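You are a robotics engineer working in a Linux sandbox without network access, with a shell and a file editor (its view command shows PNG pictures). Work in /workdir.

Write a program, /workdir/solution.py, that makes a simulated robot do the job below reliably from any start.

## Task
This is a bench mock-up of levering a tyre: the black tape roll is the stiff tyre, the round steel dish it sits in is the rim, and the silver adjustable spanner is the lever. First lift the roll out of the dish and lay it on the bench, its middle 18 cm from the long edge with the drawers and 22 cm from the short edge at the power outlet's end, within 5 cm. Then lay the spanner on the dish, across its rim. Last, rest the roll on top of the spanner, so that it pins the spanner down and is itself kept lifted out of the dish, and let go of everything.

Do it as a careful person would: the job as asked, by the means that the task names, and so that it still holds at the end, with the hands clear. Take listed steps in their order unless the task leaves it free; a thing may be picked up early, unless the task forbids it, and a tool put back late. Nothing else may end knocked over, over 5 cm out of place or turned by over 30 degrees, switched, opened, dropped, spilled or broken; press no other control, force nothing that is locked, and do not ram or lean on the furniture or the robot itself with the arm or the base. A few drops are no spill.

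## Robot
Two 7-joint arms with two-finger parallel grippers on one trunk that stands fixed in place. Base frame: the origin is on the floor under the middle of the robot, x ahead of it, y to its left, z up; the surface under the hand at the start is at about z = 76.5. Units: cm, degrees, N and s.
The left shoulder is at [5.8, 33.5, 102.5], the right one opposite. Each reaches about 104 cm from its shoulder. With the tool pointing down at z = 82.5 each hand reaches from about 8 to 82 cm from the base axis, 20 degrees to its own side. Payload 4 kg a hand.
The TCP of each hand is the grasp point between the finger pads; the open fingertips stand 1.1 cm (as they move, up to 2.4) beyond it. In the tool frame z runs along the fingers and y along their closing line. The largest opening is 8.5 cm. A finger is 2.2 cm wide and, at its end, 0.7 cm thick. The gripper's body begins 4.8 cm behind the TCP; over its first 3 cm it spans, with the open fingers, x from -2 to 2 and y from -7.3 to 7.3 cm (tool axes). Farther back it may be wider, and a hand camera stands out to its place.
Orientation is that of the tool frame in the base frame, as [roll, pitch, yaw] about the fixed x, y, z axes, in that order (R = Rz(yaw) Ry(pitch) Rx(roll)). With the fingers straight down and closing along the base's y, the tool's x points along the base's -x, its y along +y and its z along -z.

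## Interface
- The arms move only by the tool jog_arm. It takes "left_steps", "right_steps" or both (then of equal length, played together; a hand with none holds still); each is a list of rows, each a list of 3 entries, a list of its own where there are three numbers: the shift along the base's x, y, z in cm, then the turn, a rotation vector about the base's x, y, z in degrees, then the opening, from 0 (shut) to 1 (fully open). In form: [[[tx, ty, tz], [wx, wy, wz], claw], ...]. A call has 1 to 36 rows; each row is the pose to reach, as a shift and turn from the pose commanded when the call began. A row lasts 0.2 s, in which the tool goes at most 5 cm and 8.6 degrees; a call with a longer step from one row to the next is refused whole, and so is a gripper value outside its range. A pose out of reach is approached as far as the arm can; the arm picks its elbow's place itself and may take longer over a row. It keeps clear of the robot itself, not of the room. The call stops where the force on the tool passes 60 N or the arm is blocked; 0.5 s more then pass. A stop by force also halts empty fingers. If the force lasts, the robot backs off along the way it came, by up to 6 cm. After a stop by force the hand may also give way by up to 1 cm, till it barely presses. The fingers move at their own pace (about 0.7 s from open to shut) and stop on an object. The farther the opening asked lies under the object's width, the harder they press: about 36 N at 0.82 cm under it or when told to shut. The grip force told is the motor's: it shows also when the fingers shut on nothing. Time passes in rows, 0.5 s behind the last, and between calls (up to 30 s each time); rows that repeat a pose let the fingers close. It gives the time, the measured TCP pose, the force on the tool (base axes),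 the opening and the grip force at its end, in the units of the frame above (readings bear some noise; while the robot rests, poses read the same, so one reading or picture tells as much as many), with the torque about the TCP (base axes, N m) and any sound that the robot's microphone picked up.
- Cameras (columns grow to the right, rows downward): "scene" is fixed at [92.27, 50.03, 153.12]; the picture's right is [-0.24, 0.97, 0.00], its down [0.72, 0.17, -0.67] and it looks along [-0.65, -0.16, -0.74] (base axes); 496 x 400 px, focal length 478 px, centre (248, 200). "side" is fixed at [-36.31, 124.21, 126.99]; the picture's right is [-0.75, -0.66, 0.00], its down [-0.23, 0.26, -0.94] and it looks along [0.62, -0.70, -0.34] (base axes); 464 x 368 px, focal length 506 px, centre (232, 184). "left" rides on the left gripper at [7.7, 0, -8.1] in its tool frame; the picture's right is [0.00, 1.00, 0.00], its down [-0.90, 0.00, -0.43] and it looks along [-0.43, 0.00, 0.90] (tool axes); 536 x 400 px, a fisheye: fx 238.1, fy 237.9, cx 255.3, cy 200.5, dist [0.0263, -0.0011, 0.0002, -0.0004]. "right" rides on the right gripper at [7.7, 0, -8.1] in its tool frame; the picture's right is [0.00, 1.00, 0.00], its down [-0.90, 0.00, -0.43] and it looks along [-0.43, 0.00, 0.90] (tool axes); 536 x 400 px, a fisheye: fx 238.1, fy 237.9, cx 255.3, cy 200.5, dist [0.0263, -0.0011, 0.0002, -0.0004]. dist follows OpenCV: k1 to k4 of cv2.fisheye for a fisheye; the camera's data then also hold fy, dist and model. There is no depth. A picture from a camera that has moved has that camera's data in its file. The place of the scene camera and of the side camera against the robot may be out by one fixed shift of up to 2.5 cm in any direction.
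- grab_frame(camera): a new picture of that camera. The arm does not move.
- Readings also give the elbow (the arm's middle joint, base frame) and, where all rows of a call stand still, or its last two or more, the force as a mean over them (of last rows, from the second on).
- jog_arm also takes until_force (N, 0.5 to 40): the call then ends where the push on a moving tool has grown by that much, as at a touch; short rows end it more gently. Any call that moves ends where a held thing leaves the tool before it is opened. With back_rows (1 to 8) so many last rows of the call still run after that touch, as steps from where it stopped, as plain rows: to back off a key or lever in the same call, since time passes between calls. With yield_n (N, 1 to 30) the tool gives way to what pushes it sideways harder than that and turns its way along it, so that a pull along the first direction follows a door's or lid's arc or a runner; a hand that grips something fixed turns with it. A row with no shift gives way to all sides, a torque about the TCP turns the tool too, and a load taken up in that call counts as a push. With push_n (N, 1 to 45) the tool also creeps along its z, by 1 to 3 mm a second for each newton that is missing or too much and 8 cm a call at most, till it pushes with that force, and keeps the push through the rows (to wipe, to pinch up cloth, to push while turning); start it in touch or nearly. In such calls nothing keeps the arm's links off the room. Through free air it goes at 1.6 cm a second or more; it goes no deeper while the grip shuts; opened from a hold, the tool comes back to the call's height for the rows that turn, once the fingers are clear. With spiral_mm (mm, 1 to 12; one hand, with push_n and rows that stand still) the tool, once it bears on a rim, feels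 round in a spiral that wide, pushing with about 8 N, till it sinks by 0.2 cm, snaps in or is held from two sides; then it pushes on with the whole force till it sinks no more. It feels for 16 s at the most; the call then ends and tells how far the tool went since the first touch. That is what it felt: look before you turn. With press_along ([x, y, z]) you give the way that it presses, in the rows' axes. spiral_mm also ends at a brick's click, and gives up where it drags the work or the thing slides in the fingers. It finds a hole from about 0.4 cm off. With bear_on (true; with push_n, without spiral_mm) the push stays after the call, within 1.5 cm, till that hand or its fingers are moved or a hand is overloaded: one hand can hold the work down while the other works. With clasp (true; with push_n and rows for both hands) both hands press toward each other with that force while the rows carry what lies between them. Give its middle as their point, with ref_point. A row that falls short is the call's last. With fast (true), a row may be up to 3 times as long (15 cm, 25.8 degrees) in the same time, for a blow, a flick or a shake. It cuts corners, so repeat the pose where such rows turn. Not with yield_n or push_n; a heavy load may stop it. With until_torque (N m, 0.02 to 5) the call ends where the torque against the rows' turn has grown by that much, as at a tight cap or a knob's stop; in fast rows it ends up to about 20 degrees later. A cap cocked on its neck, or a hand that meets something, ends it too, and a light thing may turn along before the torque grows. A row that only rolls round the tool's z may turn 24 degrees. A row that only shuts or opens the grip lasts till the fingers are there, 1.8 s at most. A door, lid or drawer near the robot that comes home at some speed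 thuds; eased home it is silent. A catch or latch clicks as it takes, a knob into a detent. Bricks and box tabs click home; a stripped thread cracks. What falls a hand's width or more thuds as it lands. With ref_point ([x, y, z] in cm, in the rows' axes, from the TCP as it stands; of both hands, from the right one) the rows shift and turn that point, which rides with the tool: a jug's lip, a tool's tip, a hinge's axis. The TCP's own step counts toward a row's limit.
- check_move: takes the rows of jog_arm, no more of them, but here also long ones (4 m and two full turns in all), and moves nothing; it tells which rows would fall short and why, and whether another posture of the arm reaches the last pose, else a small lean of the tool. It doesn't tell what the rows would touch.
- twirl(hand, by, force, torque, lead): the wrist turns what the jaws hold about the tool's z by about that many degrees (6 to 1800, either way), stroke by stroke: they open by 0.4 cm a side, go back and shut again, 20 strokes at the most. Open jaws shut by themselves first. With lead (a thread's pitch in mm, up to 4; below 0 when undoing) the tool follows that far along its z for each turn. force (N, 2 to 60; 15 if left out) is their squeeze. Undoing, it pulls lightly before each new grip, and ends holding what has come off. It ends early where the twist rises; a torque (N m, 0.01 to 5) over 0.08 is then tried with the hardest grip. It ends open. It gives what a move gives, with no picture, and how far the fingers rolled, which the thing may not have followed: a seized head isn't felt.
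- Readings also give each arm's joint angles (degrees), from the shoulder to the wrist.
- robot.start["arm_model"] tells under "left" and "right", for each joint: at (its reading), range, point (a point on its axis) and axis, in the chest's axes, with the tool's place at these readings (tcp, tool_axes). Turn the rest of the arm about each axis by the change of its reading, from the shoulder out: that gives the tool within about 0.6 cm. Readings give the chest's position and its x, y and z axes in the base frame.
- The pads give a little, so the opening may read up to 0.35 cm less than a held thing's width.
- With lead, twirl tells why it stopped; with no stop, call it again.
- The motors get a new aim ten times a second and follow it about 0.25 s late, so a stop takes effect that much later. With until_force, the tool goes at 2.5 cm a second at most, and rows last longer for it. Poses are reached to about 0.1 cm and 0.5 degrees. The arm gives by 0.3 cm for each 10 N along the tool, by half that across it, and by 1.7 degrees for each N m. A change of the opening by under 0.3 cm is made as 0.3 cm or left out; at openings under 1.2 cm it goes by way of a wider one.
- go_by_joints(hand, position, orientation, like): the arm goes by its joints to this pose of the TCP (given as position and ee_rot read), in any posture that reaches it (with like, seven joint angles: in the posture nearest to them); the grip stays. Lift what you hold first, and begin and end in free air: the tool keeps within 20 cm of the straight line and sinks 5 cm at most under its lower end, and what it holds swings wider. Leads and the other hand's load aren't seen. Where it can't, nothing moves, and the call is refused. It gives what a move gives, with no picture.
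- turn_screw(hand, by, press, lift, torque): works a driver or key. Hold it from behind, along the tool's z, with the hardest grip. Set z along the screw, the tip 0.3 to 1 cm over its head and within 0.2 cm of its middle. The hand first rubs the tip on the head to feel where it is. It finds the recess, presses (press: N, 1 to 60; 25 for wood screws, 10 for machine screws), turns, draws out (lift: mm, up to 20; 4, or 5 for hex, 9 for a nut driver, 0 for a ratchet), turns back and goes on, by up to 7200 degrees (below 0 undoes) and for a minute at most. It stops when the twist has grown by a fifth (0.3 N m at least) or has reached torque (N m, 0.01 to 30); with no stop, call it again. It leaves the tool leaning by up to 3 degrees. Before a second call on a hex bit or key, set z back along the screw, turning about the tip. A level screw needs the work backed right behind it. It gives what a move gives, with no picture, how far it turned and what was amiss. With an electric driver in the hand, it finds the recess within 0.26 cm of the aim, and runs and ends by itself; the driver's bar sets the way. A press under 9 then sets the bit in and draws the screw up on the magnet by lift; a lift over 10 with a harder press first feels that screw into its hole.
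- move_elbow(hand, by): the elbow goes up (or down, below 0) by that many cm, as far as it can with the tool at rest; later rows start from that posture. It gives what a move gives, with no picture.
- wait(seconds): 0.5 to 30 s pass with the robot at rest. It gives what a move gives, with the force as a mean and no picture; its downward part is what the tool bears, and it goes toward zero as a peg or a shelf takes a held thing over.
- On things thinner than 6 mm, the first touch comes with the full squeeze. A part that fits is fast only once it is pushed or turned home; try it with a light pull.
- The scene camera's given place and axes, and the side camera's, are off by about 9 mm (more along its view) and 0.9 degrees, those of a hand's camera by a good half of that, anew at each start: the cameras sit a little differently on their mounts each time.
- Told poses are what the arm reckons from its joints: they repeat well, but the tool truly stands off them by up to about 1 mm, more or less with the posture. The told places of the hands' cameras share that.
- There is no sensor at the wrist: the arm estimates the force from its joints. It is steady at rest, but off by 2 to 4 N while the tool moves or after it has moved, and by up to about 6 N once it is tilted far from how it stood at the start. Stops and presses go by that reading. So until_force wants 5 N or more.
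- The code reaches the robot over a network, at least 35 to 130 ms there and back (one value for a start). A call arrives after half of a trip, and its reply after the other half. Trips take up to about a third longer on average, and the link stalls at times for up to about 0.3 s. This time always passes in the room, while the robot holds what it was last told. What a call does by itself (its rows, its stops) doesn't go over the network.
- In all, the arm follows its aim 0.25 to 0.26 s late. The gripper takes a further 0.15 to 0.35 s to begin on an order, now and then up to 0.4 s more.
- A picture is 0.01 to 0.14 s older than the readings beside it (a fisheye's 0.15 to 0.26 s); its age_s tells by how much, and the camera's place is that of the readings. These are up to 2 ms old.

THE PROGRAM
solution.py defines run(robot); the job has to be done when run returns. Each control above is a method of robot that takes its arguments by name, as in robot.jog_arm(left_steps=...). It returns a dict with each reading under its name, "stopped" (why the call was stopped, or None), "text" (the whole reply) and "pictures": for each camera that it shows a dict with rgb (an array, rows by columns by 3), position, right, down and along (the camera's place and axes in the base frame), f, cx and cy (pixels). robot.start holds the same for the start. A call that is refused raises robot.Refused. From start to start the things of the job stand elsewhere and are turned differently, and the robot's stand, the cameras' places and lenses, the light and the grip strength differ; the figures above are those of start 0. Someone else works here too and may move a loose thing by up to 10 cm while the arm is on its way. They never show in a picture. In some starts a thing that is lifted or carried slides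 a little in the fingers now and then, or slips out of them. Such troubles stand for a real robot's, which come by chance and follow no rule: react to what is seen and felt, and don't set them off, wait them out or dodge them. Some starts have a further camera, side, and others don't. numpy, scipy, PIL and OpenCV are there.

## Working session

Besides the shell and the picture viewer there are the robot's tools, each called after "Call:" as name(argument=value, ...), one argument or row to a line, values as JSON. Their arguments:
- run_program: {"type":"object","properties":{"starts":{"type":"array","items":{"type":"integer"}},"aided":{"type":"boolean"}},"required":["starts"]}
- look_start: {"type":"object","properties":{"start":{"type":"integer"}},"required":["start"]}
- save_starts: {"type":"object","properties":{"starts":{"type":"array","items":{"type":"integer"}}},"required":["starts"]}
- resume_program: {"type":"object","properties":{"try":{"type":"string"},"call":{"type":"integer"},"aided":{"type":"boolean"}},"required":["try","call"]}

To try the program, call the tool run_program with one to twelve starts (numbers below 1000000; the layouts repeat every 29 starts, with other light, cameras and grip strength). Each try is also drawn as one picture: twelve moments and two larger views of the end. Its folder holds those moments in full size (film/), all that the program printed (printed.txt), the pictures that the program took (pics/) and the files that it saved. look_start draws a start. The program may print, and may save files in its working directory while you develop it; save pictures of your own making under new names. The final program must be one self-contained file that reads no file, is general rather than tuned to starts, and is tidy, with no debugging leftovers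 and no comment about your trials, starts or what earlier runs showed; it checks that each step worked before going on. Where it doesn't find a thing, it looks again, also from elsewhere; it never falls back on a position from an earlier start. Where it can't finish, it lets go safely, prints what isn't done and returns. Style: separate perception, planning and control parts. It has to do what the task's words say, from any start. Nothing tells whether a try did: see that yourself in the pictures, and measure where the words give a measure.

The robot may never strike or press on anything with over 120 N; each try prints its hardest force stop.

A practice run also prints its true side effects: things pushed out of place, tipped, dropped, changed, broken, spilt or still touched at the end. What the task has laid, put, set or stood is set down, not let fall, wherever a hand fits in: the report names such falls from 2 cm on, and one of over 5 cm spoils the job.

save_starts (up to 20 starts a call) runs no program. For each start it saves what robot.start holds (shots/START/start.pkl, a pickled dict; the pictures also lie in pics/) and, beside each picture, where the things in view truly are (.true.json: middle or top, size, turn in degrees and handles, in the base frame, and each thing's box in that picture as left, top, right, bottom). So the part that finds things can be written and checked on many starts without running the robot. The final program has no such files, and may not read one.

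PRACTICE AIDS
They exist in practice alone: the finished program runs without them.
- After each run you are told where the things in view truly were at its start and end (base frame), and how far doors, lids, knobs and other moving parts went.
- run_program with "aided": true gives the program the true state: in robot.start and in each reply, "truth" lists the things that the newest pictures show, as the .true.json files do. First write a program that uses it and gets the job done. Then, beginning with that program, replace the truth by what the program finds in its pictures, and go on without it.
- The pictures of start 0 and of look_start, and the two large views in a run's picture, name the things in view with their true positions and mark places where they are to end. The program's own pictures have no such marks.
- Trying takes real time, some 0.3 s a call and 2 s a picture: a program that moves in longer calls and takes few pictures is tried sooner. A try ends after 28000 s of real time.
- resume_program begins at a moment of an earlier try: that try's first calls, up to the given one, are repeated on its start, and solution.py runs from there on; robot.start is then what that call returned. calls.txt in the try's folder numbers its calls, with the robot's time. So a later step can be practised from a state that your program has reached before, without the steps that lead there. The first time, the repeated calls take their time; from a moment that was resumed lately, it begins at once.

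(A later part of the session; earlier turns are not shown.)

```bash
cd /workdir; cat solution.py | sed -n 1,700p
```

```text
"""Lift the tape roll out of the dish, lay the spanner across the dish, rest the roll on the spanner.

Parts: known sizes, geometry, perception, planning, control, and the job that ties them together.
Units are cm, degrees and N; places are in the robot's base frame.
"""
import contextlib
import copy
import itertools
import math
from dataclasses import dataclass, replace

import cv2
import numpy as np
import scipy.fft
from scipy.optimize import least_squares
from scipy.spatial.transform import Rotation

# ======================================================================================
# Known sizes
# ======================================================================================

BENCH_Z = 76.5
REST_FROM_FRONT, REST_FROM_END = 18.0, 22.0     # where the roll is to be laid on the bench

ROLL_OUTER, ROLL_INNER, ROLL_HEIGHT = 5.6, 3.8, 2.4
ROLL_GRIP_RADIUS, ROLL_GRIP_WIDTH = 4.62, 1.96  # middle and width of the wall between flat pads

DISH_RADIUS, DISH_HEIGHT, DISH_FLOOR = 7.68, 4.2, 1.4
DISH_SLACK = 0.57       # how far a centred roll can slide in the dish

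HANDLE_WIDTH, HEAD_WIDTH = 2.3, 5.7
HEAD_MIDDLE, NECK, HANDLE_TOP = 7.3, 1.0, 0.3   # places to pinch the spanner, along its axis from its middle
SPANNER_SEAT = 0.5      # the point of the spanner's axis that goes over the dish's middle
STACK_HEIGHT = 1.1      # of the roll's underside, at its middle, over the spanner's
STACK_SLOPE = 3.0       # of the roll when it bridges the thick head and the thin handle

FULL_OPENING = 8.5
WRIST_TO_TCP = 31.0
CAMERA_AT = np.array([7.7, 0.0, -8.1])          # hand camera in the tool frame
CAMERA_PITCH = 25.5                             # it looks straight down at this tilt of the tool

UP = np.array([0.0, 0.0, 1.0])


class Setback(Exception):
    """A step did not work; the job takes a new look and tries again."""


class Unreachable(Setback):
    """The arm has no pose for what is asked."""


# ======================================================================================
# Geometry
# ======================================================================================

def wrap(angle):
    return (angle + 180.0) % 360.0 - 180.0


def heading(yaw):
    """Level unit vector(s) at this yaw."""
    yaw = np.radians(yaw)
    return np.stack([np.cos(yaw), np.sin(yaw), np.zeros_like(yaw)], -1)


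def yaw_of(vector):
    vector = np.asarray(vector)
    return np.degrees(np.arctan2(vector[..., 1], vector[..., 0]))


def at_height(point, z):
    return np.array([point[0], point[1], z], float)


def level_gap(a, b):
    return np.linalg.norm((np.asarray(a) - b)[..., :2], axis=-1)


def turn_matrix(vector):
    return Rotation.from_rotvec(vector, degrees=True).as_matrix()


def tool_axes(yaw, tilt, bank=0.0):
    """Tool frame(s): camera side towards yaw, fingers leaning that way by tilt from straight down."""
    angles = np.stack(np.broadcast_arrays(yaw, -np.asarray(tilt), 180.0 + np.asarray(bank)), -1)
    return Rotation.from_euler("ZYX", angles, degrees=True).as_matrix()


@dataclass(frozen=True)
class Frame:
    """A place and three axes (the columns of the matrix)."""
    at: np.ndarray
    axes: np.ndarray

    @classmethod
    def level(cls, at, yaw=0.0, **more):
        return cls(np.array(at, float), turn_matrix(yaw * UP), **more)

    @property
    def yaw(self):
        return float(yaw_of(self.axes[:, 0]))

    @property
    def lean(self):
        return math.degrees(math.acos(min(1.0, abs(self.axes[2, 2]))))

    def point(self, x=0.0, y=0.0, z=0.0):
        return self.at + np.stack(np.broadcast_arrays(x, y, z), -1) @ self.axes.T

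    def local(self, points):
        return (points - self.at) @ self.axes

    def shifted(self, by):
        return replace(self, at=self.at + by)

    def raised(self, by):
        return self.shifted(by * UP)

    def nudged(self, change):
        """Shifted by change[:3] and turned by the rotation vector change[3:], both in its own axes."""
        return replace(self, at=self.point(*change[:3]), axes=self.axes @ turn_matrix(change[3:]))

    def carried(self, source, target):
        """Where this frame goes when it rides on another that moves from source to target."""
        return replace(self, at=target.point(*source.local(self.at)), axes=target.axes @ source.axes.T @ self.axes)


def tool_angles(pose):
    """Yaw, tilt and bank of a pose of the tool, as tool_axes takes them."""
    yaw, pitch, bank = Rotation.from_matrix(pose.axes * [1.0, -1.0, -1.0]).as_euler("ZYX", degrees=True)
    return np.array([yaw, -pitch, bank])


def stretch(shoulder, at, axes):
    """How far from the shoulder the wrist is at these poses of the tool."""
    return np.linalg.norm(at - WRIST_TO_TCP * axes[..., 2] - shoulder, axis=-1)


def finger_length(opening):
    """How far the fingertips stand beyond the TCP; they swing out on links as the jaws shut."""
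    return math.sqrt(5.715 ** 2 - (opening / 2 - 0.49) ** 2) - 3.33


def hand_outline(opening):
    """Outermost points of the hand in the tool frame: fingertips first (4), then the rest."""
    tip, half = finger_length(opening), opening / 2
    pairs = [(1.1, half + 0.7, tip), (1.1, half + 1.1, tip - 2.0), (1.4, half + 2.0, tip - 4.3),
             (2.0, min(half + 4.5, 7.3), -4.8), (6.0, 2.5, -8.0), (3.3, 3.3, -13.0)]
    points = [(sx * x, sy * y, z) for x, y, z in pairs for sx in (-1, 1) for sy in (-1, 1)]
    return np.array(points + [(10.0, -2.0, -8.0), (10.0, 2.0, -8.0)])


def hand_hulls(opening):
    """Convex pieces, in the tool frame, that together cover what the hand camera sees of the hand."""
    tip, half = finger_length(opening), opening / 2
    pieces = [[(1.2, half - 0.1, half + 0.9, tip + 0.1), (1.2, half - 0.1, half + 1.8, tip - 3.8)],
              [(1.5, half, half + 2.6, tip - 3.6), (2.0, 0.6, 2.2, -7.5)],
              [(1.5, half + 1.0, half + 3.2, tip - 3.8), (1.5, half + 2.5, half + 5.0, tip - 8.0)],
              [(3.2, 0.0, 4.0, -6.5), (3.2, 0.0, 4.0, -9.0)]]
    return [np.array([(sx * x, sy * y, z) for x, near, far, z in piece for sx in (-1, 1) for y in (near, far)])
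            for piece in pieces for sy in (-1, 1)]


# ======================================================================================
# Perception: pictures
# ======================================================================================

class Camera:
    """Projects points of the base frame into a picture."""

    def __init__(self, picture):
        left, _, right = np.linalg.svd(np.array([picture["right"], picture["down"], picture["along"]]).T)
        self.told = self.place = Frame(np.array(picture["position"], float), left @ right)
        self.focal = np.array([picture["f"], picture.get("fy", picture["f"])])
        self.centre = np.array([picture["cx"], picture["cy"]])
        self.fisheye = picture.get("dist")

    def remount(self, offset):
        """Allow for a camera that sits off its told place by this shift and turn."""
        self.place = self.told.nudged(offset)

    def project(self, points):
        local = self.place.local(points)
        flat, depth = local[..., :2], local[..., 2:]
        if self.fisheye is None:
            return flat / np.maximum(depth, 1e-3) * self.focal + self.centre
        radius = np.linalg.norm(flat, axis=-1, keepdims=True) + 1e-9
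        angle = np.arctan2(radius, depth)
        bent = angle * np.polyval(np.r_[self.fisheye[::-1], 1.0], np.minimum(angle, 1.6) ** 2)
        return flat * bent / radius * self.focal + self.centre


def sample(image, pixels):
    flat = pixels.reshape(pixels.shape[0], -1, 2).astype(np.float32)
    values = cv2.remap(image, flat[..., 0], flat[..., 1], cv2.INTER_LINEAR, borderMode=cv2.BORDER_CONSTANT)
    return values.reshape(pixels.shape[:-1] + image.shape[2:])


def slopes(image):
    """Brightness gradient per pixel, as complex numbers."""
    return (cv2.Scharr(image, cv2.CV_32F, 1, 0) + 1j * cv2.Scharr(image, cv2.CV_32F, 0, 1)) / 32.0


def lines(slope, faint):
    """Size (0 to 1): how clear an edge is. Angle: twice that of its normal, so that its sign drops out."""
    return slope ** 2 / (np.abs(slope) ** 2 + faint ** 2)


class View:
    """A grey picture, its camera, and the part of it that is clear to see."""

    def __init__(self, picture):
        self.camera = Camera(picture)
        self.grey = cv2.GaussianBlur(np.asarray(picture["rgb"], np.float32).mean(-1), (0, 0), 0.7)
        height, width = self.grey.shape
        self.clear = np.zeros((height, width), np.float32)
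        self.clear[3:-3, 3:-3] = 1.0
        if self.camera.fisheye is not None:
            rows, columns = np.mgrid[:height, :width]
            self.clear[np.hypot(columns - width / 2, rows - height / 2) > width / 2 - 10] = 0.0
        slope = slopes(self.grey)
        self.slope = np.dstack([slope.real, slope.imag])
        self.faint = 1.5 * np.median(np.abs(slope)[self.clear > 0]) + 0.01

    def without(self, *hulls):
        """The same view with these convex sets of points blanked out."""
        view = copy.copy(self)
        view.clear = self.clear.copy()
        for hull in hulls:
            cv2.fillConvexPoly(view.clear, cv2.convexHull(self.camera.project(hull).astype(np.int32)), 0.0)
        return view

    def shows(self, points):
        return sample(self.clear, self.camera.project(points)) > 0.99

    def from_above(self, points, steepest=90.0):
        """The brightness gradient on a level grid of points, in units of its median, and where it is in sight."""
        pixels, eye = self.camera.project(points), self.camera.place.at
        clear = sample(self.clear, pixels) > 0.99
        clear &= np.degrees(np.arctan2(level_gap(points, eye), eye[2] - points[..., 2])) < steepest
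        clear = cv2.erode(clear.astype(np.uint8), np.ones((5, 5))) > 0
        slope = slopes(cv2.GaussianBlur(sample(self.grey, pixels), (0, 0), 0.6)) * clear
        return slope / (np.median(np.abs(slope)[clear]) + 1e-3 if clear.any() else 1.0), clear


# ======================================================================================
# Perception: the things' shapes, as edges
# ======================================================================================

@dataclass(frozen=True)
class Edges:
    """Points on a thing's edges in its own frame, with the level direction out of the material at each.

    A lower edge shows only while its wall faces the camera. A shaded wall is darker than the top face.
    """
    points: np.ndarray
    outward: np.ndarray
    lower: np.ndarray
    shaded: np.ndarray

    @classmethod
    def along(cls, corners, height, spacing, lower=False, shaded=False):
        """Edges along a level path that has the material on its left."""
        corners = np.column_stack([corners, np.full(len(corners), height)])
        run = np.r_[0.0, np.cumsum(level_gap(corners[1:], corners[:-1]))]
        marks = np.linspace(0.0, run[-1], round(run[-1] / spacing) + 1)
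        path = np.column_stack([np.interp(marks, run, column) for column in corners.T])
        outward = np.cross(np.diff(path, axis=0), UP)
        outward /= np.linalg.norm(outward, axis=1, keepdims=True)
        return cls((path[1:] + path[:-1]) / 2, outward, np.full(len(outward), lower), np.full(len(outward), shaded))

    def __add__(self, other):
        return Edges(*[np.concatenate(pair) for pair in zip(vars(self).values(), vars(other).values())])

    def only(self, chosen):
        return Edges(*[column[chosen] for column in vars(self).values()])

    def mirrored(self):
        return replace(self, points=self.points * [1.0, -1.0, 1.0], outward=self.outward * [1.0, -1.0, 1.0])

    def seen_from(self, eye):
        """The edges that show from a point of the thing's frame; shaded then marks only walls in sight."""
        faces = np.sum(self.outward * (eye - self.points), axis=1) > 0.0
        return replace(self, shaded=self.shaded & faces).only(faces | ~self.lower)


def circle(radius, hole=False, centre=(0.0, 0.0)):
    return centre + radius * heading(np.linspace(0.0, -360.0 if hole else 360.0, 181))[:, :2]


ROLL_EDGES = (Edges.along(circle(ROLL_OUTER), ROLL_HEIGHT, 0.35, shaded=True)
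              + Edges.along(circle(ROLL_INNER, hole=True), ROLL_HEIGHT, 0.24, shaded=True)
              + Edges.along(circle(ROLL_OUTER), 0.0, 0.7, lower=True)
              + Edges.along(circle(ROLL_INNER, hole=True), 0.0, 0.7, lower=True))
DISH_EDGES = (Edges.along(circle(DISH_RADIUS), DISH_HEIGHT - 0.3, 0.35)
              + Edges.along(circle(DISH_RADIUS - 0.6, hole=True), DISH_HEIGHT - 0.3, 0.35))
SPANNER_EDGES = (
    Edges.along([(3.8, 1.15), (1.2, 0.85), (-4.0, 0.85), (-9.4, 0.95), (-10.1, 0.7), (-10.3, 0.0), (-10.1, -0.7),
                 (-9.4, -0.95), (-4.0, -0.85), (1.2, -0.85), (4.4, -1.2)], 0.6, 0.45)
    + Edges.along([(6.45, -1.7), (6.1, -2.4), (4.9, -1.85), (4.45, -1.2), (3.9, -0.3), (3.6, 0.4), (4.05, 1.85),
                   (4.4, 2.3), (6.9, 2.7), (9.35, 2.05), (10.0, 1.25), (10.5, 0.55), (10.5, -0.25), (7.75, 0.75),
                   (7.35, -0.35), (10.05, -1.35), (9.8, -1.75), (8.05, -2.85), (7.2, -2.9), (6.75, -2.65),
                   (6.95, -1.75)], 1.1, 0.25)
    + Edges.along([(5.75, 1.3), (7.2, 0.8), (6.55, -1.1), (5.05, -0.6), (5.75, 1.3)], 1.25, 0.2)
    + Edges.along(circle(0.57, hole=True, centre=(-9.27, 0.0)), 0.8, 0.2))
CORNER_EDGES = Edges.along([(-55.0, 0.0), (0.0, 0.0), (0.0, 45.0)], 0.0, 0.6)


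@dataclass(frozen=True)
class Thing(Frame):
    """A shape at a place (the middle of its underside), and how well the pictures bear that out."""
    edges: Edges = None
    score: float = 0.0

    @property
    def outline(self):
        return self.point(*self.edges.points.T)

    @property
    def radius(self):
        return level_gap(self.edges.points, 0.0).max()

    @property
    def lowest(self):
        return self.point(*self.edges.points.T[:2])[:, 2].min()

    @property
    def highest(self):
        return self.outline[:, 2].max() + 0.25

    @property
    def hulls(self):
        """Sets of points whose convex hulls together cover the thing."""
        bearing = yaw_of(self.edges.points)
        sectors = [np.abs(wrap(bearing - middle)) < 22.0 for middle in range(0, 360, 30)]
        return [self.outline[sector] for sector in sectors if sector.any()]


@dataclass(frozen=True, eq=False)
class Kind:
    """What is looked for. A play says how far a guess may be off: shifts, then turns, in the thing's axes."""
    name: str
    shapes: tuple           # one for each side that it can lie on
    yaws: tuple
    floors: tuple           # heights over the bench on which it can lie level
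    level_play: tuple
    free_play: tuple        # when it leans on something
    held_play: tuple
    least_score: float

    def play(self, thing):
        return self.level_play if thing.lean < 0.01 else self.free_play


DISH = Kind("dish", (DISH_EDGES,), yaws=(0.0,), floors=(0.0,), least_score=0.42,
            level_play=(1, 1, 0, 0, 0, 0), free_play=None, held_play=None)
< truncated lines 358-394 >
...-1], stray[:, 1:-1], offsets[1:-1]
        sure = peak * step ** 2 / (step ** 2 + 4.0 * stray ** 2 + self.view.faint ** 2)
        best = np.argmax(sure * step ** 0.3 * np.exp(-(offsets / reach) ** 2), axis=1)
        return self.pixels + offsets[best, None] * self.across, sure[np.arange(len(best)), best]


def traces_of(views, thing):
    return [Trace(view, thing) for view in views if view.shows(thing.outline[~thing.edges.lower]).mean() > 0.12]


def scored(views, thing):
    """The thing with, as its score, the share of its edges that the pictures show right where they should be."""
    traces = traces_of(views, thing)
    if not traces:
        return replace(thing, score=0.0)
    share = np.concatenate([trace.matches(1.0)[1] for trace in traces]).mean()
    return replace(thing, score=share * min(1.0, 3.0 * max(trace.share for trace in traces)))


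def best_of(things):
    return max(things, key=lambda thing: thing.score)


def fit(views, guess, play, reaches=(5.0, 3.0, 2.0, 1.5)):
    """Moves a thing, within its play, till its edges lie on those of the pictures."""
    basis = np.diag(play)[np.flatnonzero(play)]
    values = np.zeros(len(basis))
    for reach in reaches:
        traces = traces_of(views, guess.nudged(values @ basis))
        found = [trace.matches(reach) for trace in traces]

        def misfit(trial):
            thing, parts = guess.nudged(trial @ basis), [trial]
            for trace, (pixels, sure) in zip(traces, found):
                off = np.sum((trace.project(thing) - pixels) * trace.across, axis=1) / (0.3 * reach * trace.zoom)
                parts.append(sure * np.sign(off) * np.sqrt(np.log1p(off ** 2)))
            return np.concatenate(parts)

        values = least_squares(misfit, values, max_nfev=8).x
    return scored(views, guess.nudged(values @ basis))


def search(view, edges, middle, half_width, yaws=(0.0,), count=2, apart=1.0, cell=0.25):
    """The likeliest places of a level shape, at the middle's height and within half_width of it."""
    height = float(np.median(edges.points[:, 2]))
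    margin = round(np.linalg.norm(edges.points[:, :2], axis=1).max() * 1.3 / cell)
    size = cv2.getOptimalDFTSize(2 * (round(half_width / cell) + margin))
    marks = (np.arange(size) - size // 2) * cell
    slope, _ = view.from_above(Frame.level(middle).point(marks, marks[:, None], height))
    spectrum = scipy.fft.fft2(lines(slope, 2.5).astype(np.complex64))
    best, best_yaw = np.full((size, size), -1.0), np.zeros((size, size))
    eye = view.camera.place.at - middle
    for yaw in yaws:
        turned = Frame.level(np.zeros(3), yaw)
        seen = edges.seen_from(turned.local(eye))
        points, outward = turned.point(*seen.points.T), turned.point(*seen.outward.T)
        points += (eye - points) * ((height - points[:, 2:]) / (eye[2] - points[:, 2:]))
        columns, rows = np.rint(points[:, :2] / cell).astype(int).T % size
        template = np.zeros((size, size), np.complex64)
        np.add.at(template, (rows, columns), (outward[:, 0] + 1j * outward[:, 1]) ** 2 / len(points))
        score = scipy.fft.ifft2(spectrum * np.conj(scipy.fft.fft2(template))).real
        best_yaw[score > best] = yaw
        best = np.maximum(best, score)
    best[np.maximum(np.abs(marks), np.abs(marks[:, None])) > half_width] = -1.0
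    found = []
    for _ in range(count):
        row, column = np.unravel_index(np.argmax(best), best.shape)
        found.append(Thing.level(middle + [marks[column], marks[row], 0.0], best_yaw[row, column],
                                 edges=edges, score=best[row, column]))
        best[np.hypot(marks - marks[column], marks[:, None] - marks[row]) < apart] = -1.0
    return found


def find(views, kind, near, half_width):
    """The best reading of where a thing is in the views: level on one of its floors, or else leaning."""
    def guesses(floors):
        return [guess for floor in floors for edges in kind.shapes
                for guess in search(views[0], edges, at_height(near, BENCH_Z + floor), half_width, kind.yaws)]

    level = guesses(kind.floors)
    lying = best_of(fit(views, guess, kind.level_play) for guess in level)
    lying = best_of(fit(views, lying.nudged([0, 0, 0, 0, 0, spin]), kind.level_play, (2.0, 1.5)) for spin in (-2, 0, 2))
    if kind.free_play is None:
        return lying
    starts = sorted(level + guesses((2.7, 5.3)), key=lambda guess: -guess.score)[:4]
    leaning = best_of(fit(views, guess.nudged([0, 0, 0, *turn, 0]), kind.free_play, (8.0, 5.0, 3.0, 2.0, 1.5))
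                      for guess in starts for turn in leans(kind.free_play))
    if leaning.lean < 2.5 and np.linalg.norm(leaning.at - lying.at) < 0.9:
        return replace(lying, score=max(lying.score, leaning.score))
    return leaning if leaning.score > 1.15 * lying.score and leaning.lowest > BENCH_Z - 1.0 else lying


def leans(play):
    """Turns about a thing's x and y axes from which to start fitting it."""
    x, y = play[3:5]
    return [(0.0, 0.0), (0.0, y), (0.0, -y)] + [(x, 0.0), (-x, 0.0)] * (x > 5.0)


def is_still_there(view, kind, thing):
    """Whether the view shows the thing at its place, and not clearly better at another."""
    here, anywhere = fit([view], thing, kind.play(thing)), find([view], kind, thing.at, 10.0)
    seen = anywhere if anywhere.score > here.score + 0.1 else here
    turned = len(kind.yaws) > 1 and abs(wrap(seen.yaw - thing.yaw)) > 10.0
    return seen.score > 0.7 * kind.least_score and level_gap(seen.at, thing.at) < 1.2 and not turned


def find_held(view, kind, expected, hand):
    """Where a thing is in the fingers, in which it may have slid or swung from where it is expected."""
    pinch = Frame.level(hand.point(z=1.5), hand.yaw)
    slips = [(0.9, 0, 0), (-0.9, 0, 0), (0, 0.6, 0), (0, -0.6, 0)] + [(0, 0, swing) for swing in range(-36, 37, 9)]
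    fits = [fit([view], expected.carried(pinch, pinch.nudged([x, y, 0, 0, swing, 0])), kind.held_play,
                (7.0, 4.0, 2.5, 1.5)) for x, y, swing in slips]
    # seen from end on, a swing is hard to tell from glare and lettering: a wide one needs clear evidence
    return max(fits, key=lambda seen: seen.score - 0.35 * np.linalg.norm(seen.axes[:, 2] - expected.axes[:, 2]))


def mount_offset(views, roll):
    """How the hand camera sits off its told place, from several views of the level roll.

    Gives the offset, and the roll with a score that says how well the views then agree.
    """
    offset = np.zeros(6)
    for half_width in (4.0, 0.5):
        seen = [best_of(fit([view], guess.raised(rise), (1, 1, 2, 0, 0, 0))
                        for guess in search(view, ROLL_EDGES, roll.at, half_width) for rise in (-0.8, 0.0, 0.8))
                for view in views]
        sights = [view.camera.place.local(thing.point(z=ROLL_HEIGHT)) for view, thing in zip(views, seen)]

        def misfit(values):
            top = at_height(values[6:], roll.at[2] + ROLL_HEIGHT)
            off = [(view.camera.told.nudged(values[:6]).local(top) - sight)
                   / [0.03, 0.03, 0.1 * max(1.0, sight[2] / 20.0) ** 6] for view, sight in zip(views, sights)]
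            return np.r_[np.ravel(off), values[:6] / 0.5]

        solved = least_squares(misfit, np.r_[offset, roll.at[:2]]).x
        offset, roll = solved[:6], replace(roll, at=at_height(solved[6:], roll.at[2]))
        for view in views:
            view.camera.remount(offset)
    return offset, replace(roll, score=min(scored([view], roll).score for view in views))


def grain_map(views, points):
    """Fine, faint lines on a grid of points in the bench's plane, summed over the views; and their count."""
    grain, seen = 0.0, 0.0
    for view in views:
        slope, clear = view.from_above(points, steepest=50.0)
        bold = cv2.dilate((np.abs(slope) > 5.0).astype(np.uint8), np.ones((9, 9))) > 0
        fine = slope - cv2.blur(slope.real, (9, 9)) - 1j * cv2.blur(slope.imag, (9, 9))
        grain, seen = grain + lines(fine, 1.0) * (clear & ~bold), seen + clear
    return grain, seen


def bench_frame(views, spot):
    """A frame at a spot on the bench: x along the grain, as the long edges run, y away from the robot's side."""
    marks = np.arange(-25.0, 25.0, 0.2)
    points = Frame.level(spot).point(marks, marks[:, None])
    normal = np.degrees(np.angle(grain_map(views, points)[0][level_gap(points, spot) > 11.0].sum())) / 2
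    return Frame.level(spot, normal + (-90.0 if heading(normal) @ spot > 0 else 90.0))


def bench_corner(views, frame):
    """The near right corner of the bench: where the grain ends, made exact on the two edges."""
    along, back = np.arange(-10.0, 110.0, 0.2), np.arange(10.0, -60.0, -0.2)
    points = frame.point(along, back[:, None])
    grain, seen = grain_map(views, points)
    beside = (np.abs(along - 18.0) < 7.0) & (np.abs(back[:, None]) < 7.0)
    wood = -grain.real + 0.45 * seen * grain.real[beside].sum() / max(seen[beside].sum(), 1.0)
    row, column = np.unravel_index(np.argmax(wood.cumsum(0).cumsum(1)), wood.shape)
    guess = Thing(points[row, column], frame.axes, CORNER_EDGES)
    corner = best_of(fit(views, guess.nudged([1.3, y, 0, 0, 0, 0]), (1, 1, 0, 0, 0, 1), (6.0, 4.0, 3.0, 2.0))
                     for y in (-1.2, -0.3, 0.6))
    end = CORNER_EDGES.points[:, 1] > 0.0
    return replace(corner, score=min(scored(views, replace(corner, edges=CORNER_EDGES.only(side))).score
                                     for side in (end, ~end)))


# ======================================================================================
# Planning: what the job asks for
# ======================================================================================

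def rest_seat(corner):
    """Where the roll is to lie. Seen from the drawers, the power outlet's end of the bench is on the right."""
    return Frame.level(corner.point(-REST_FROM_END, REST_FROM_FRONT))


def rim_seat(dish):
    return Frame.level(dish.point(z=DISH_HEIGHT))


def stack_seat(spanner):
    """Where the roll is to rest on the spanner that lies across the dish."""
    middle = at_height(spanner.point(SPANNER_SEAT), BENCH_Z + DISH_HEIGHT + STACK_HEIGHT)
    return Frame.level(middle, spanner.yaw).nudged([0, 0, 0, 0, -STACK_SLOPE, 0])


def on_bench(thing):
    return abs(thing.at[2] - BENCH_Z) < 0.5 and thing.lean < 4.0


def lies_free(thing, round_things):
    return on_bench(thing) and room_around(thing.outline, round_things) > 0.5


def lies_at(roll, seat):
    return level_gap(roll.at, seat.at) < 3.0 and on_bench(roll)


def lies_in(roll, dish):
    return level_gap(roll.at, dish.at) < 1.5 and roll.at[2] < BENCH_Z + DISH_FLOOR + 0.5 and roll.lean < 5.0


def lies_across(spanner, dish):
    off = spanner.local(rim_seat(dish).at) - [SPANNER_SEAT, 0.0, 0.0]
    return bool(np.all(np.abs(off) < [1.5, 1.2, 0.6])) and spanner.lean < 4.0


def rests_on(roll, spanner):
    return bool(np.all(np.abs(stack_seat(spanner).local(roll.at)) < [1.4, 0.7, 0.6])) and roll.lean < 7.0


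def in_the_way(roll, dish, spanner):
    """Whether the roll has to be put aside before the spanner can be taken and laid on the dish."""
    on_spanner = level_gap(spanner.outline, roll.at).min() < ROLL_OUTER and roll.at[2] > spanner.at[2]
    return on_spanner or level_gap(roll.at, dish.at) < DISH_RADIUS + ROLL_OUTER + 1.0


def blocks_dish(spanner, dish, shift):
    """Whether the spanner has to be put aside before the dish can slide by this shift."""
    return not (on_bench(spanner) and slides_clear(spanner, spanner.at, -shift[None], np.zeros(1), [dish])[0])


# ======================================================================================
# Planning: poses of the hand
# ======================================================================================

def grid(*ranges):
    """Every combination of the given values, as flat arrays."""
    return [a.ravel() for a in np.meshgrid(*[np.asarray(r, float) for r in ranges], indexing="ij")]


def by_cost(cost, allowed):
    order = np.argsort(cost)
    return order[allowed[order]]


def first(options, what):
    for option in options:
        return option
    raise Unreachable(f"there is no way to reach {what}")


def pinch_place(point, axes, opening):
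    """TCP place(s) that put the fingertips' lowest corner at the point's height, the pads over it."""
    along, across = axes[..., 2], axes[..., 0]
    place = point - along * (finger_length(opening) - 0.5) + across * 0.6 * across[..., 2:]
    lowest = along[..., 2] * finger_length(opening) - 1.1 * np.abs(across[..., 2])
    place[..., 2] = point[..., 2] - lowest
    return place


def dish_surface(dish):
    """Points all over the dish's floor, wall and rim."""
    radius, yaw = grid(np.r_[0.5:6.2:0.6, 6.2:7.8:0.17], np.arange(0, 360, 4))
    height = np.interp(radius, [6.2, 7.1], [DISH_FLOOR, DISH_HEIGHT])
    return dish.at + radius[:, None] * heading(yaw) + height[:, None] * UP


def room_around(points, round_things):
    """The least level gap between any of the round things and a set of points, or each of several sets."""
    return np.min([level_gap(points, thing.at).min(-1) - thing.radius for thing in round_things], axis=0)


def slid(points, pivot, shift, turn):
    """The points after each of several level moves: a turn about the pivot, and a shift."""
    return (points - pivot) @ turn_matrix(np.outer(turn, UP)).transpose(0, 2, 1) + (pivot + shift)[:, None]


def slides_clear(thing, pivot, shift, turn, round_things):
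    """For each of several level moves of a thing, whether it keeps clear of the round things, or at least no nearer."""
    points = thing.outline[::4]
    needed = min(room_around(points, round_things) - 0.15, 1.0) if on_bench(thing) else -np.inf
    return np.all([room_around(slid(points, pivot, t * shift, t * turn), round_things) > needed
                   for t in (0.25, 0.5, 0.75, 1.0)], axis=0)


def hand_hits(pose, opening, points, margin=0.15):
    """Whether the hand at this pose is in the bench or on any of the points."""
    x, y, z = pose.local(points).T
    back, half = finger_length(opening) - z, opening / 2
    links = back > 4.3
    thickness = np.where(links, 4.5, np.interp(back, [0.0, 2.0, 4.3], [0.7, 1.1, 2.0]))
    inside = (back > -margin) & (np.abs(x) < np.where(links, 2.0, 1.1) + margin)
    inside &= (np.abs(y) < half + thickness + margin) & (links | (np.abs(y) > half - margin))
    height = pose.point(*hand_outline(opening).T)[:, 2] - BENCH_Z
    return inside.any() or height[:4].min() < -0.1 or height[4:].min() < 1.0


def balances(along, lean):
    """Whether a square pinch, with the fingers leaning so far towards the head, carries the spanner level.

    The neck is next to the balance point, but it is a wedge, which fingers that lean into it squeeze out.
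    The top of the handle is straight, but only well slanted pads touch enough of it.
    """
    return (np.isclose(along, NECK) & (lean <= 8.0)) | (np.isclose(along, HANDLE_TOP) & (np.abs(lean) >= 26.0))


@dataclass(frozen=True)
```

View /workdir/runs/032_start90/film.png

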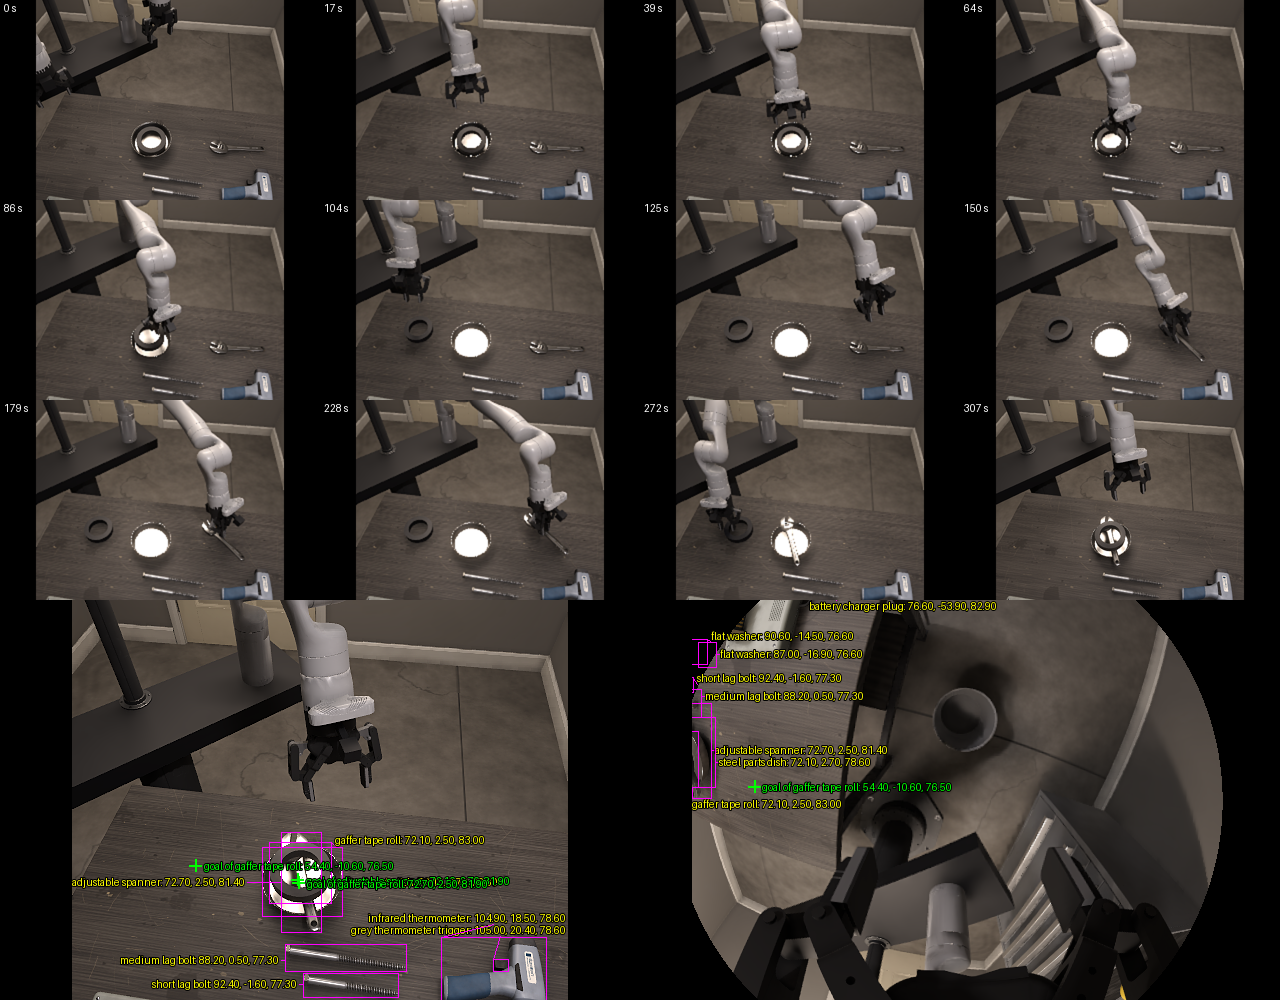

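```bash
cd /workdir; cut -c1-260 runs/032_start90/calls.txt | head -120; ls runs/032_start90/film runs/032_start90/pics | head -80
```

```text
1 7.9 s go_by_joints
2 9.1 s jog_arm
3 9.1 s grab_frame
4 17.5 s go_by_joints
5 18.6 s jog_arm
6 18.7 s grab_frame
7 23.8 s go_by_joints
8 25.0 s jog_arm
9 25.1 s grab_frame
10 33.3 s go_by_joints
11 34.5 s jog_arm
12 34.5 s grab_frame
13 39.1 s go_by_joints
14 40.2 s jog_arm
15 40.3 s grab_frame
16 42.3 s jog_arm
17 42.4 s grab_frame
18 45.0 s go_by_joints
19 46.2 s jog_arm
20 46.2 s grab_frame
21 48.0 s go_by_joints
22 49.2 s jog_arm
23 49.2 s grab_frame
24 51.4 s go_by_joints
25 52.6 s jog_arm
26 52.7 s grab_frame
27 54.5 s jog_arm
28 54.5 s grab_frame
29 55.8 s jog_arm
30 55.9 s grab_frame
31 58.7 s jog_arm
32 60.8 s jog_arm
33 64.1 s jog_arm
34 64.2 s grab_frame
35 68.4 s jog_arm
36 70.4 s jog_arm
37 72.1 s jog_arm
38 74.1 s jog_arm
39 77.9 s jog_arm
40 80.2 s jog_arm
41 81.8 s jog_arm
42 81.9 s grab_frame
43 85.6 s jog_arm
44 85.7 s grab_frame
45 89.7 s jog_arm
46 91.7 s jog_arm
47 91.7 s grab_frame
48 93.1 s jog_arm
49 96.1 s jog_arm
50 97.9 s jog_arm
51 99.7 s jog_arm
52 101.5 s jog_arm
53 103.0 s jog_arm
54 104.2 s jog_arm
55 106.0 s jog_arm
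56 106.0 s grab_frame
57 106.7 s grab_frame
58 110.1 s go_by_joints
59 111.2 s jog_arm
60 111.3 s grab_frame
61 115.1 s go_by_joints
62 116.3 s jog_arm
63 116.3 s grab_frame
64 119.0 s go_by_joints
65 120.9 s jog_arm
66 121.0 s grab_frame
67 124.6 s jog_arm
68 128.4 s go_by_joints
69 132.7 s jog_arm
70 132.8 s grab_frame
71 137.1 s jog_arm
72 138.8 s jog_arm
73 138.9 s grab_frame
74 142.1 s jog_arm
75 146.5 s jog_arm
76 148.5 s jog_arm
77 150.2 s jog_arm
78 152.0 s jog_arm
79 153.8 s jog_arm
80 155.8 s jog_arm
81 157.0 s jog_arm
82 158.7 s jog_arm
83 158.8 s grab_frame
84 162.3 s jog_arm
85 165.7 s jog_arm
86 169.8 s jog_arm
87 169.9 s grab_frame
88 174.3 s jog_arm
89 176.1 s jog_arm
90 176.2 s grab_frame
91 179.1 s jog_arm
92 182.7 s jog_arm
93 185.3 s jog_arm
94 188.7 s go_by_joints
95 189.9 s jog_arm
96 191.9 s jog_arm
97 191.9 s grab_frame
98 195.9 s go_by_joints
99 197.0 s jog_arm
100 197.1 s grab_frame
101 201.0 s go_by_joints
102 202.2 s jog_arm
103 202.2 s grab_frame
104 204.6 s go_by_joints
105 205.7 s jog_arm
106 205.8 s grab_frame
107 209.3 s jog_arm
108 212.7 s jog_arm
109 216.9 s jog_arm
110 216.9 s grab_frame
111 221.6 s jog_arm
112 223.4 s jog_arm
113 223.4 s grab_frame
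114 228.4 s jog_arm
115 228.5 s grab_frame
116 232.0 s jog_arm
117 232.1 s grab_frame
118 234.9 s jog_arm
119 235.0 s grab_frame
120 236.4 s jog_arm
runs/032_start90/film:
00_0s.png
01_17s.png
02_39s.png
03_64s.png
04_86s.png
05_104s.png
06_125s.png
07_150s.png
08_179s.png
09_228s.png
10_272s.png
11_307s.png

runs/032_start90/pics:
000_left.json
000_left.png
000_right.json
000_right.png
000_scene.json
000_scene.png
000_side.json
000_side.png
004_scene.json
004_scene.png
008_left.json
008_left.png
012_left.json
012_left.png
016_left.json
016_left.png
020_left.json
020_left.png
022_left.json
022_left.png
026_left.json
026_left.png
029_left.json
029_left.png
033_left.json
033_left.png
035_left.json
035_left.png
037_left.json
037_left.png
043_left.json
043_left.png
053_left.json
053_left.png
056_left.json
056_left.png
060_left.json
060_left.png
071_left.json
071_left.png
072_scene.json
072_scene.png
075_left.json
075_left.png
079_left.json
079_left.png
082_left.json
082_left.png
088_left.json
088_left.png
091_left.json
091_left.png
104_left.json
104_left.png
109_left.json
109_left.png
112_left.json
112_left.png
121_left.json
121_left.png
124_left.json
124_left.png
128_left.json
128_left.png
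131_left.json
```

```bash
cd /workdir; sed -n 700,1010p solution.py
```

```text
@dataclass(frozen=True)
class Grip:
    """The way of the open hand, from the place of its last look to where it shuts."""
    path: list
    opening: float
    sound: bool = True      # if not, it cannot carry the thing and only serves to prepare a better grip

    @classmethod
    def onto(cls, pose, opening, way, sound=True):
        """Coming straight in against the given way."""
        return cls([pose.shifted(4.0 * way), pose], opening, sound)

    @classmethod
    def into_dish(cls, pose, spoke):
        """First into the roll's hole, to slide the roll away from the outer finger's side, then astride its wall."""
        stops = [(4.0, 0.0), (2.6, -4.8), (0.8, -4.8), (0.8, -5.75), (2.6, -5.3), (2.6, 0.0), (0.0, 0.0)]
        return cls([pose.shifted(height * UP + out * spoke) for height, out in stops], 3.0)

    def is_free(self, points):
        start, end = self.path[0], self.path[-1]
        return not any(hand_hits(end.shifted(t * (start.at - end.at)), self.opening, points) for t in (0.0, 0.3, 0.6))


class Planner:
    """Chooses poses for one arm that it can reach with its elbow and wrist well inside their ranges."""

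    NEAR, FAR = 27.5, 71.3      # shoulder to wrist
    TWIST = 125.0               # of the camera side, from pointing away from the shoulder

    def __init__(self, shoulder):
        self.shoulder = shoulder
        self.shunned = []       # poses on the way to which the fingers met something

    def outward(self, point):
        return yaw_of(point - self.shoulder)

    def reaches(self, at, axes, lift=0.0):
        """Whether the poses are within reach, also when raised by lift."""
        wrist = at - WRIST_TO_TCP * axes[..., 2]
        allowed = np.abs(wrap(yaw_of(axes[..., 0]) - self.outward(wrist))) < self.TWIST
        allowed &= level_gap(wrist, self.shoulder) > 18.0
        for height in (0.0, lift):
            length = stretch(self.shoulder, at + height * UP, axes)
            allowed &= (length > self.NEAR) & (length < self.FAR + 0.05 * height)
        return allowed

    def least_tilt(self, point):
        """The least tilt with which a thing can be set down at a point, also after it has swung in the fingers."""
        tilt = np.arange(0.0, 60.0)
        length = stretch(self.shoulder, point + 5.0 * UP, tool_axes(self.outward(point), tilt - 8.0))
        return first(tilt[length < self.FAR - 0.5], "that far")

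    def aversion(self, at, axes):
        """The extra cost of poses like those that have failed."""
        return sum(8.0 * np.exp(-np.sum((at - pose.at) ** 2, -1) / 3.0 - np.sum((axes - pose.axes) ** 2, (-1, -2)))
                   for pose in self.shunned)

    def view(self, target, distance, turn=0.0, slant=0.0):
        """A pose whose camera looks at the target, as nearly from this distance, turn and slant as can be."""
        yaw, tilt, extra = grid(np.arange(-180, 180, 5), np.arange(-15, 76, 5), np.arange(-9, 16, 3))
        cost = (yaw / 25) ** 2 + ((tilt - CAMERA_PITCH + 5.0 - slant) / 12) ** 2 + (extra / 4) ** 2
        yaw = yaw + self.outward(target) + turn
        axes, sight = tool_axes(yaw, tilt), tool_axes(yaw, tilt - CAMERA_PITCH + 5.0)[..., 2]
        at = target - sight * (distance + extra)[:, None] - axes @ CAMERA_AT
        lowest = at[:, 2] + (axes[:, 2] @ hand_outline(FULL_OPENING).T).min(-1)
        i = first(by_cost(cost, self.reaches(at, axes) & (lowest > BENCH_Z + 11.0)), "a viewpoint")
        return Frame(at[i], axes[i])

    def roll_grip(self, roll, dish, spanner, destination):
        """A pinch on the roll's wall with which it can also be set down at the destination."""
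        obstacles = spanner.outline if spanner else np.empty((0, 3))
        sunk = lies_in(roll, dish)
        turn, tilt, side = grid(np.arange(-180, 180, 5), self.least_tilt(destination) + np.arange(0, 41, 2), (-1, 1))
        yaw = self.outward(roll.at) - roll.yaw + turn
        axes, spoke = tool_axes(yaw, tilt), heading(yaw + 90.0 * side)
        at = pinch_place(ROLL_GRIP_RADIUS * spoke + (0.7 if sunk else 0.4) * UP, axes, ROLL_GRIP_WIDTH)
        at, axes, spoke = roll.point(*at.T), roll.axes @ axes, spoke @ roll.axes.T
        cost = ((turn / 45) ** 2 + (tilt / 10) ** 2 + 0.02 * stretch(self.shoulder, at, axes) - 6.0 * spoke[:, 2]
                + self.aversion(at, axes))
        order = by_cost(cost, self.reaches(at, axes, 6.0))
        if sunk:
            at = at + at_height(dish.at - roll.at, 0.0) - (DISH_SLACK + 0.15) * spoke
            grips = (Grip.into_dish(Frame(at[i], axes[i]), spoke[i]) for i in order)
        else:
            obstacles = np.vstack([obstacles, dish_surface(dish)])
            grips = (Grip.onto(Frame(at[i], axes[i]), opening, roll.axes[:, 2])
                     for opening in (4.0, 2.9) for i in order)
        return first((grip for grip in grips if grip.is_free(obstacles)), "the roll")

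    def spanner_grip(self, spanner, dish, roll, destination):
        """A pinch across the spanner, as near to the balance point and as square as reach and room allow."""
        stations, skews = np.r_[HEAD_MIDDLE, 2.0, NECK, HANDLE_TOP:-9.0:-0.9], np.arange(-48.0, 49.0, 3.0)
        along, skew, flip, tilt = grid(stations, skews, (0, 180), np.arange(0, 59, 2))
        axes = tool_axes(flip + skew, tilt)
        depth = np.minimum(spanner.point(along)[:, 2] - BENCH_Z - 0.1, 0.25)
        at = pinch_place(np.column_stack([along, 0.0 * along, -depth]), axes, HANDLE_WIDTH)
        at, axes = spanner.point(*at.T), spanner.axes @ axes
        ideal = (np.abs(skew) < 7.0) & balances(along, np.where(flip, -tilt, tilt))
        # off the bench it cannot be dragged to a better lie, so it is taken even if it will droop
        sound = ideal if on_bench(spanner) else (np.abs(skew) < 7.0) & (np.abs(along - NECK) < 3.0)
        cost = (np.abs(skew) / 4 + np.maximum(np.abs(skew) - 27, 0) + ((along - NECK) / 1.3) ** 2 + 4.0 * ~ideal
                + (tilt / 22) ** 2 + np.maximum(tilt - 45, 0) / 2
                + (wrap(yaw_of(axes[..., 0]) - self.outward(spanner.at)) / 100) ** 2 + self.aversion(at, axes))
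        # the shutting fingers turn the spanner till it lies square between them
        no_shift = np.zeros((len(skews), 3))
        can_turn = np.ravel([slides_clear(spanner, spanner.point(x), no_shift, skews, (dish, roll)) for x in stations])
        allowed = np.repeat(can_turn, len(at) // len(can_turn)) & self.reaches(at, axes, 6.0)
        allowed &= ~sound | (tilt >= self.least_tilt(destination))
        width = np.where(along == HEAD_MIDDLE, HEAD_WIDTH + 0.5,
                         (HANDLE_WIDTH + 2.2 * np.abs(np.sin(np.radians(skew)))) / np.cos(np.radians(skew)))
        obstacles = np.vstack([roll.outline, dish_surface(dish), spanner.outline + 0.3 * spanner.axes[:, 2]])
        grips = (Grip.onto(Frame(at[i], axes[i]), width[i] + room, spanner.axes[:, 2], sound=sound[i])
                 for i in by_cost(cost, allowed) for room in (1.7, 0.9))
        return first((grip for grip in grips if grip.is_free(obstacles)), "the spanner")

    def better_lie(self, hand, spanner, dish, roll, corner):
        """The pose to which the hand drags the pinched spanner, so that there is reach and room for a sound grip."""
        pinch = Frame.level(hand.point(z=2.0))
        length, way, turn = grid(np.arange(0.0, 10.0, 1.5), range(0, 360, 15), range(-40, 41, 4))
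        shift, ends = length[:, None] * heading(way), spanner.point(np.array([-10.0, 0.0, 10.0]))
        moved = slid(ends, pinch.at, shift, turn)
        middle = moved[:, 1]
        arm_length = np.minimum(*[stretch(self.shoulder, middle + 2.6 * UP, tool_axes(spanner.yaw + turn + flip, 24.0))
                                  for flip in (0.0, 180.0)])
        cost = (level_gap(moved, ends).max(-1) / 3.0 + np.maximum(arm_length - self.FAR + 1.0, 0.0)
                + 2.0 * np.maximum(8.5 - room_around(middle[:, None], (dish, roll)), 0.0))
        allowed = self.reaches(slid(hand.at, pinch.at, shift, turn)[:, 0], turn_matrix(np.outer(turn, UP)) @ hand.axes)
        allowed &= corner.local(middle)[:, 1] > min(corner.local(spanner.at)[1] - 0.1, 8.0)
        allowed &= slides_clear(spanner, pinch.at, shift, turn, (dish, roll))
        moves = (Frame.level(pinch.at + shift[i], turn[i]) for i in by_cost(cost, allowed))
        return hand.carried(pinch, next(moves, pinch))

    def tow(self, dish, shift):
        """The way of shut fingertips that slide the dish by this shift, by the inside of its wall."""
        way = heading(yaw_of(shift))
        points = dish.point(z=DISH_FLOOR + 0.5) + np.array([3.0 * way, shift + 5.2 * way, shift + 3.5 * way])
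        for tilt in range(0, 37, 3):
            axes = tool_axes(self.outward(dish.at), tilt)
            places = pinch_place(points, axes, 0.0)
            if self.reaches(places, axes, 5.0).all():
                return [Frame(place, axes) for place in places]
        raise Unreachable("there is no way to reach into the dish")

    def set_down(self, hand, foot, seat, yaw):
        """The pose that brings the foot of the held thing onto the seat, at a yaw as near to this one as can be."""
        poses = [hand.carried(foot, seat.nudged([0, 0, 0, 0, 0, spin])) for spin in range(0, 360, 2)]
        poses.sort(key=lambda pose: abs(wrap(pose.yaw - yaw)))
        return first((pose for pose in poses if self.reaches(pose.at, pose.axes, 3.0)), "the place to set it down")


# ======================================================================================
# Control
# ======================================================================================

class Linkage:
    """One arm's joints as the robot describes them."""

    def __init__(self, start, hand):
        model = start["arm_model"][hand]
        origin, chest = np.array(start["chest position"]), np.array(start["chest axes"])
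        self.at, self.limits = np.array(model["at"]), np.array(model["range"]).T
        self.points = origin + np.array(model["point"]) @ chest
        self.joint_axes = np.array(model["axis"]) @ chest
        self.tcp = origin + np.array(model["tcp"]) @ chest
        self.tool = Rotation.from_euler("xyz", start[hand + "_ee_rot"], degrees=True).as_matrix()
        self.shoulder = self.points[1]

    def tool_at(self, joints):
        turns = turn_matrix(self.joint_axes * (joints - self.at)[:, None])
        at, axes = self.tcp, self.tool
        for turn, point in zip(turns[::-1], self.points[::-1]):
            at, axes = point + turn @ (at - point), turn @ axes
        return at, axes

    def posture(self, pose):
        """Joint angles for a pose, with the elbow up."""
        outward = yaw_of(pose.at - WRIST_TO_TCP * pose.axes[:, 2] - self.shoulder)
        sense = self.joint_axes[0, 2]
        guess = np.array([sense * outward, 35.0, 0.0, 80.0, 0.0, 55.0, sense * wrap(pose.yaw - outward)])

        def misfit(joints):
            at, axes = self.tool_at(joints)
            return np.r_[at - pose.at, 30.0 * (axes - pose.axes).ravel(), 0.01 * joints[2], 0.004 * joints[4]]

        return least_squares(misfit, np.clip(guess, *(self.limits + [[1], [-1]])), bounds=self.limits).x


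class Arm:
    """Moves one arm and works its gripper."""

    def __init__(self, robot, hand):
        self.robot, self.hand = robot, hand
        self.reading = robot.start
        self.linkage = Linkage(robot.start, hand)
        self.shoulder = self.linkage.shoulder
        self.claw = min(1.0, self.opening / FULL_OPENING)

    @property
    def pose(self):
        axes = Rotation.from_euler("xyz", self.reading[self.hand + "_ee_rot"], degrees=True).as_matrix()
        return Frame(np.array(self.reading[self.hand + "_position"], float), axes)

    @property
    def opening(self):
        return self.reading[self.hand + "_gripper_width"]

    @property
    def holding(self):
        return self.claw == 0.0 and self.opening > 0.3

    def _jog(self, poses, **options):
        now = self.pose
        rows = [[(p.at - now.at).tolist(),
                 Rotation.from_matrix(p.axes @ now.axes.T).as_rotvec(degrees=True).tolist(), self.claw]
                for p in poses]
        try:
            self.reading = self.robot.jog_arm(**{self.hand + "_steps": rows}, **options)
        except self.robot.Refused as refusal:
            raise Setback(f"a move was refused ({refusal})") from refusal
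        return self.reading["stopped"]

    def _line(self, goal, step):
        """Poses from here to the goal; the hand turns the way that keeps its last joint in range."""
        now, angles = self.pose, tool_angles(self.pose)
        if min(stretch(self.shoulder, pose.at, pose.axes) for pose in (now, goal)) > 70.0:
            step = min(step, 0.4)   # a nearly straight arm cannot follow faster
        change = wrap(tool_angles(goal) - angles)
        swing = wrap(yaw_of(goal.at - self.shoulder) - yaw_of(now.at - self.shoulder))
        last_joint = self.reading[self.hand + "_joint angles"][6] + swing - change[0]
        change[0] += 360.0 * round(last_joint / 360.0)
        rows = max(np.linalg.norm(goal.at - now.at) / step, np.abs(change).sum() / min(7.0, 4.0 * step), 1.0)
        return [Frame(now.at + t * (goal.at - now.at), tool_axes(*(angles + t * change)))
                for t in np.linspace(0.0, 1.0, math.ceil(rows) + 1)[1:]]

    def last_pose_before(self, goal, forbidden):
        """How far the hand gets on its straight way to the goal without taking a forbidden pose."""
        return [self.pose, *itertools.takewhile(lambda pose: not forbidden(pose), self._line(goal, 0.5))][-1]

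    def move(self, goal, step=2.5, touch=None):
        """Go straight to the goal, step cm a row. With touch (N), stop at a contact and tell whether there was one."""
        poses = self._line(goal, step)
        options = {"until_force": touch} if touch else {}
        count = 24 if step > 1.0 else 34
        for start in range(0, len(poses), count):
            part = poses[start:start + count]
            stopped = self._jog(part + part[-1:] * 2 * (start + count >= len(poses)), **options)
            if stopped and touch and "force" in stopped:
                return True
            if stopped:
                raise Setback(f"the arm {stopped.split(';')[0]}")
        if np.linalg.norm(self.pose.at - goal.at) > 1.5:
            raise Setback("the arm fell short of its aim")
        return False

    def _swing(self, goal):
        """Go by the joints, into the elbow-up posture; along a straight line if the robot refuses that."""
        angles = Rotation.from_matrix(goal.axes).as_euler("xyz", degrees=True)
        try:
            self.reading = self.robot.go_by_joints(
                hand=self.hand, position=goal.at.tolist(), orientation=angles.tolist(),
                like=self.linkage.posture(goal).tolist())
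        except self.robot.Refused:
            self.move(goal)
        if self.reading["stopped"]:
            raise Setback(f"the arm {self.reading['stopped'].split(';')[0]}")

    def rise_to(self, z):
        if self.pose.at[2] < z - 0.5:
            self.move(self.pose.raised(z - self.pose.at[2]), step=1.5)

    def travel(self, goal, touch=None):
        """Take the empty hand to the goal, over the top of whatever stands on the bench."""
        safe = BENCH_Z + 13.0
        above = goal.raised(max(safe - goal.at[2], 0.0))
        if level_gap(goal.at, self.pose.at) > 10.0 or abs(wrap(goal.yaw - self.pose.yaw)) > 20.0:
            self.rise_to(safe)
            self._swing(above)
        elif level_gap(goal.at, self.pose.at) > 1.5 and min(goal.at[2], self.pose.at[2]) < safe - 0.5:
            self.rise_to(safe)
            self.move(above)
        return self.move(goal, touch=touch)

    def set_opening(self, width):
        if abs(width / FULL_OPENING - self.claw) > 0.01:
            self.claw = min(1.0, width / FULL_OPENING)
            self._jog([self.pose] * 3)


# ======================================================================================
# Looking around
# ======================================================================================

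class Lookout:
    """Takes the hand camera to where things are, and keeps what was last seen of them."""

    def __init__(self, robot, arm, planner):
        self.robot, self.arm, self.planner = robot, arm, planner
        self.mount = np.zeros(6)
        self.known = {}

    def look(self):
        view = View(self.robot.grab_frame(camera=self.arm.hand)["pictures"][self.arm.hand])
        view.camera.remount(self.mount)
        return view.without(*[self.arm.pose.point(*hull.T) for hull in hand_hulls(self.arm.opening)])

    def look_at(self, target, distance, turn=0.0, slant=0.0):
        self.arm.travel(self.planner.view(target, distance, turn, slant))
        self.arm.set_opening(FULL_OPENING)
        return self.look()

    def look_from_beside(self, thing):
```

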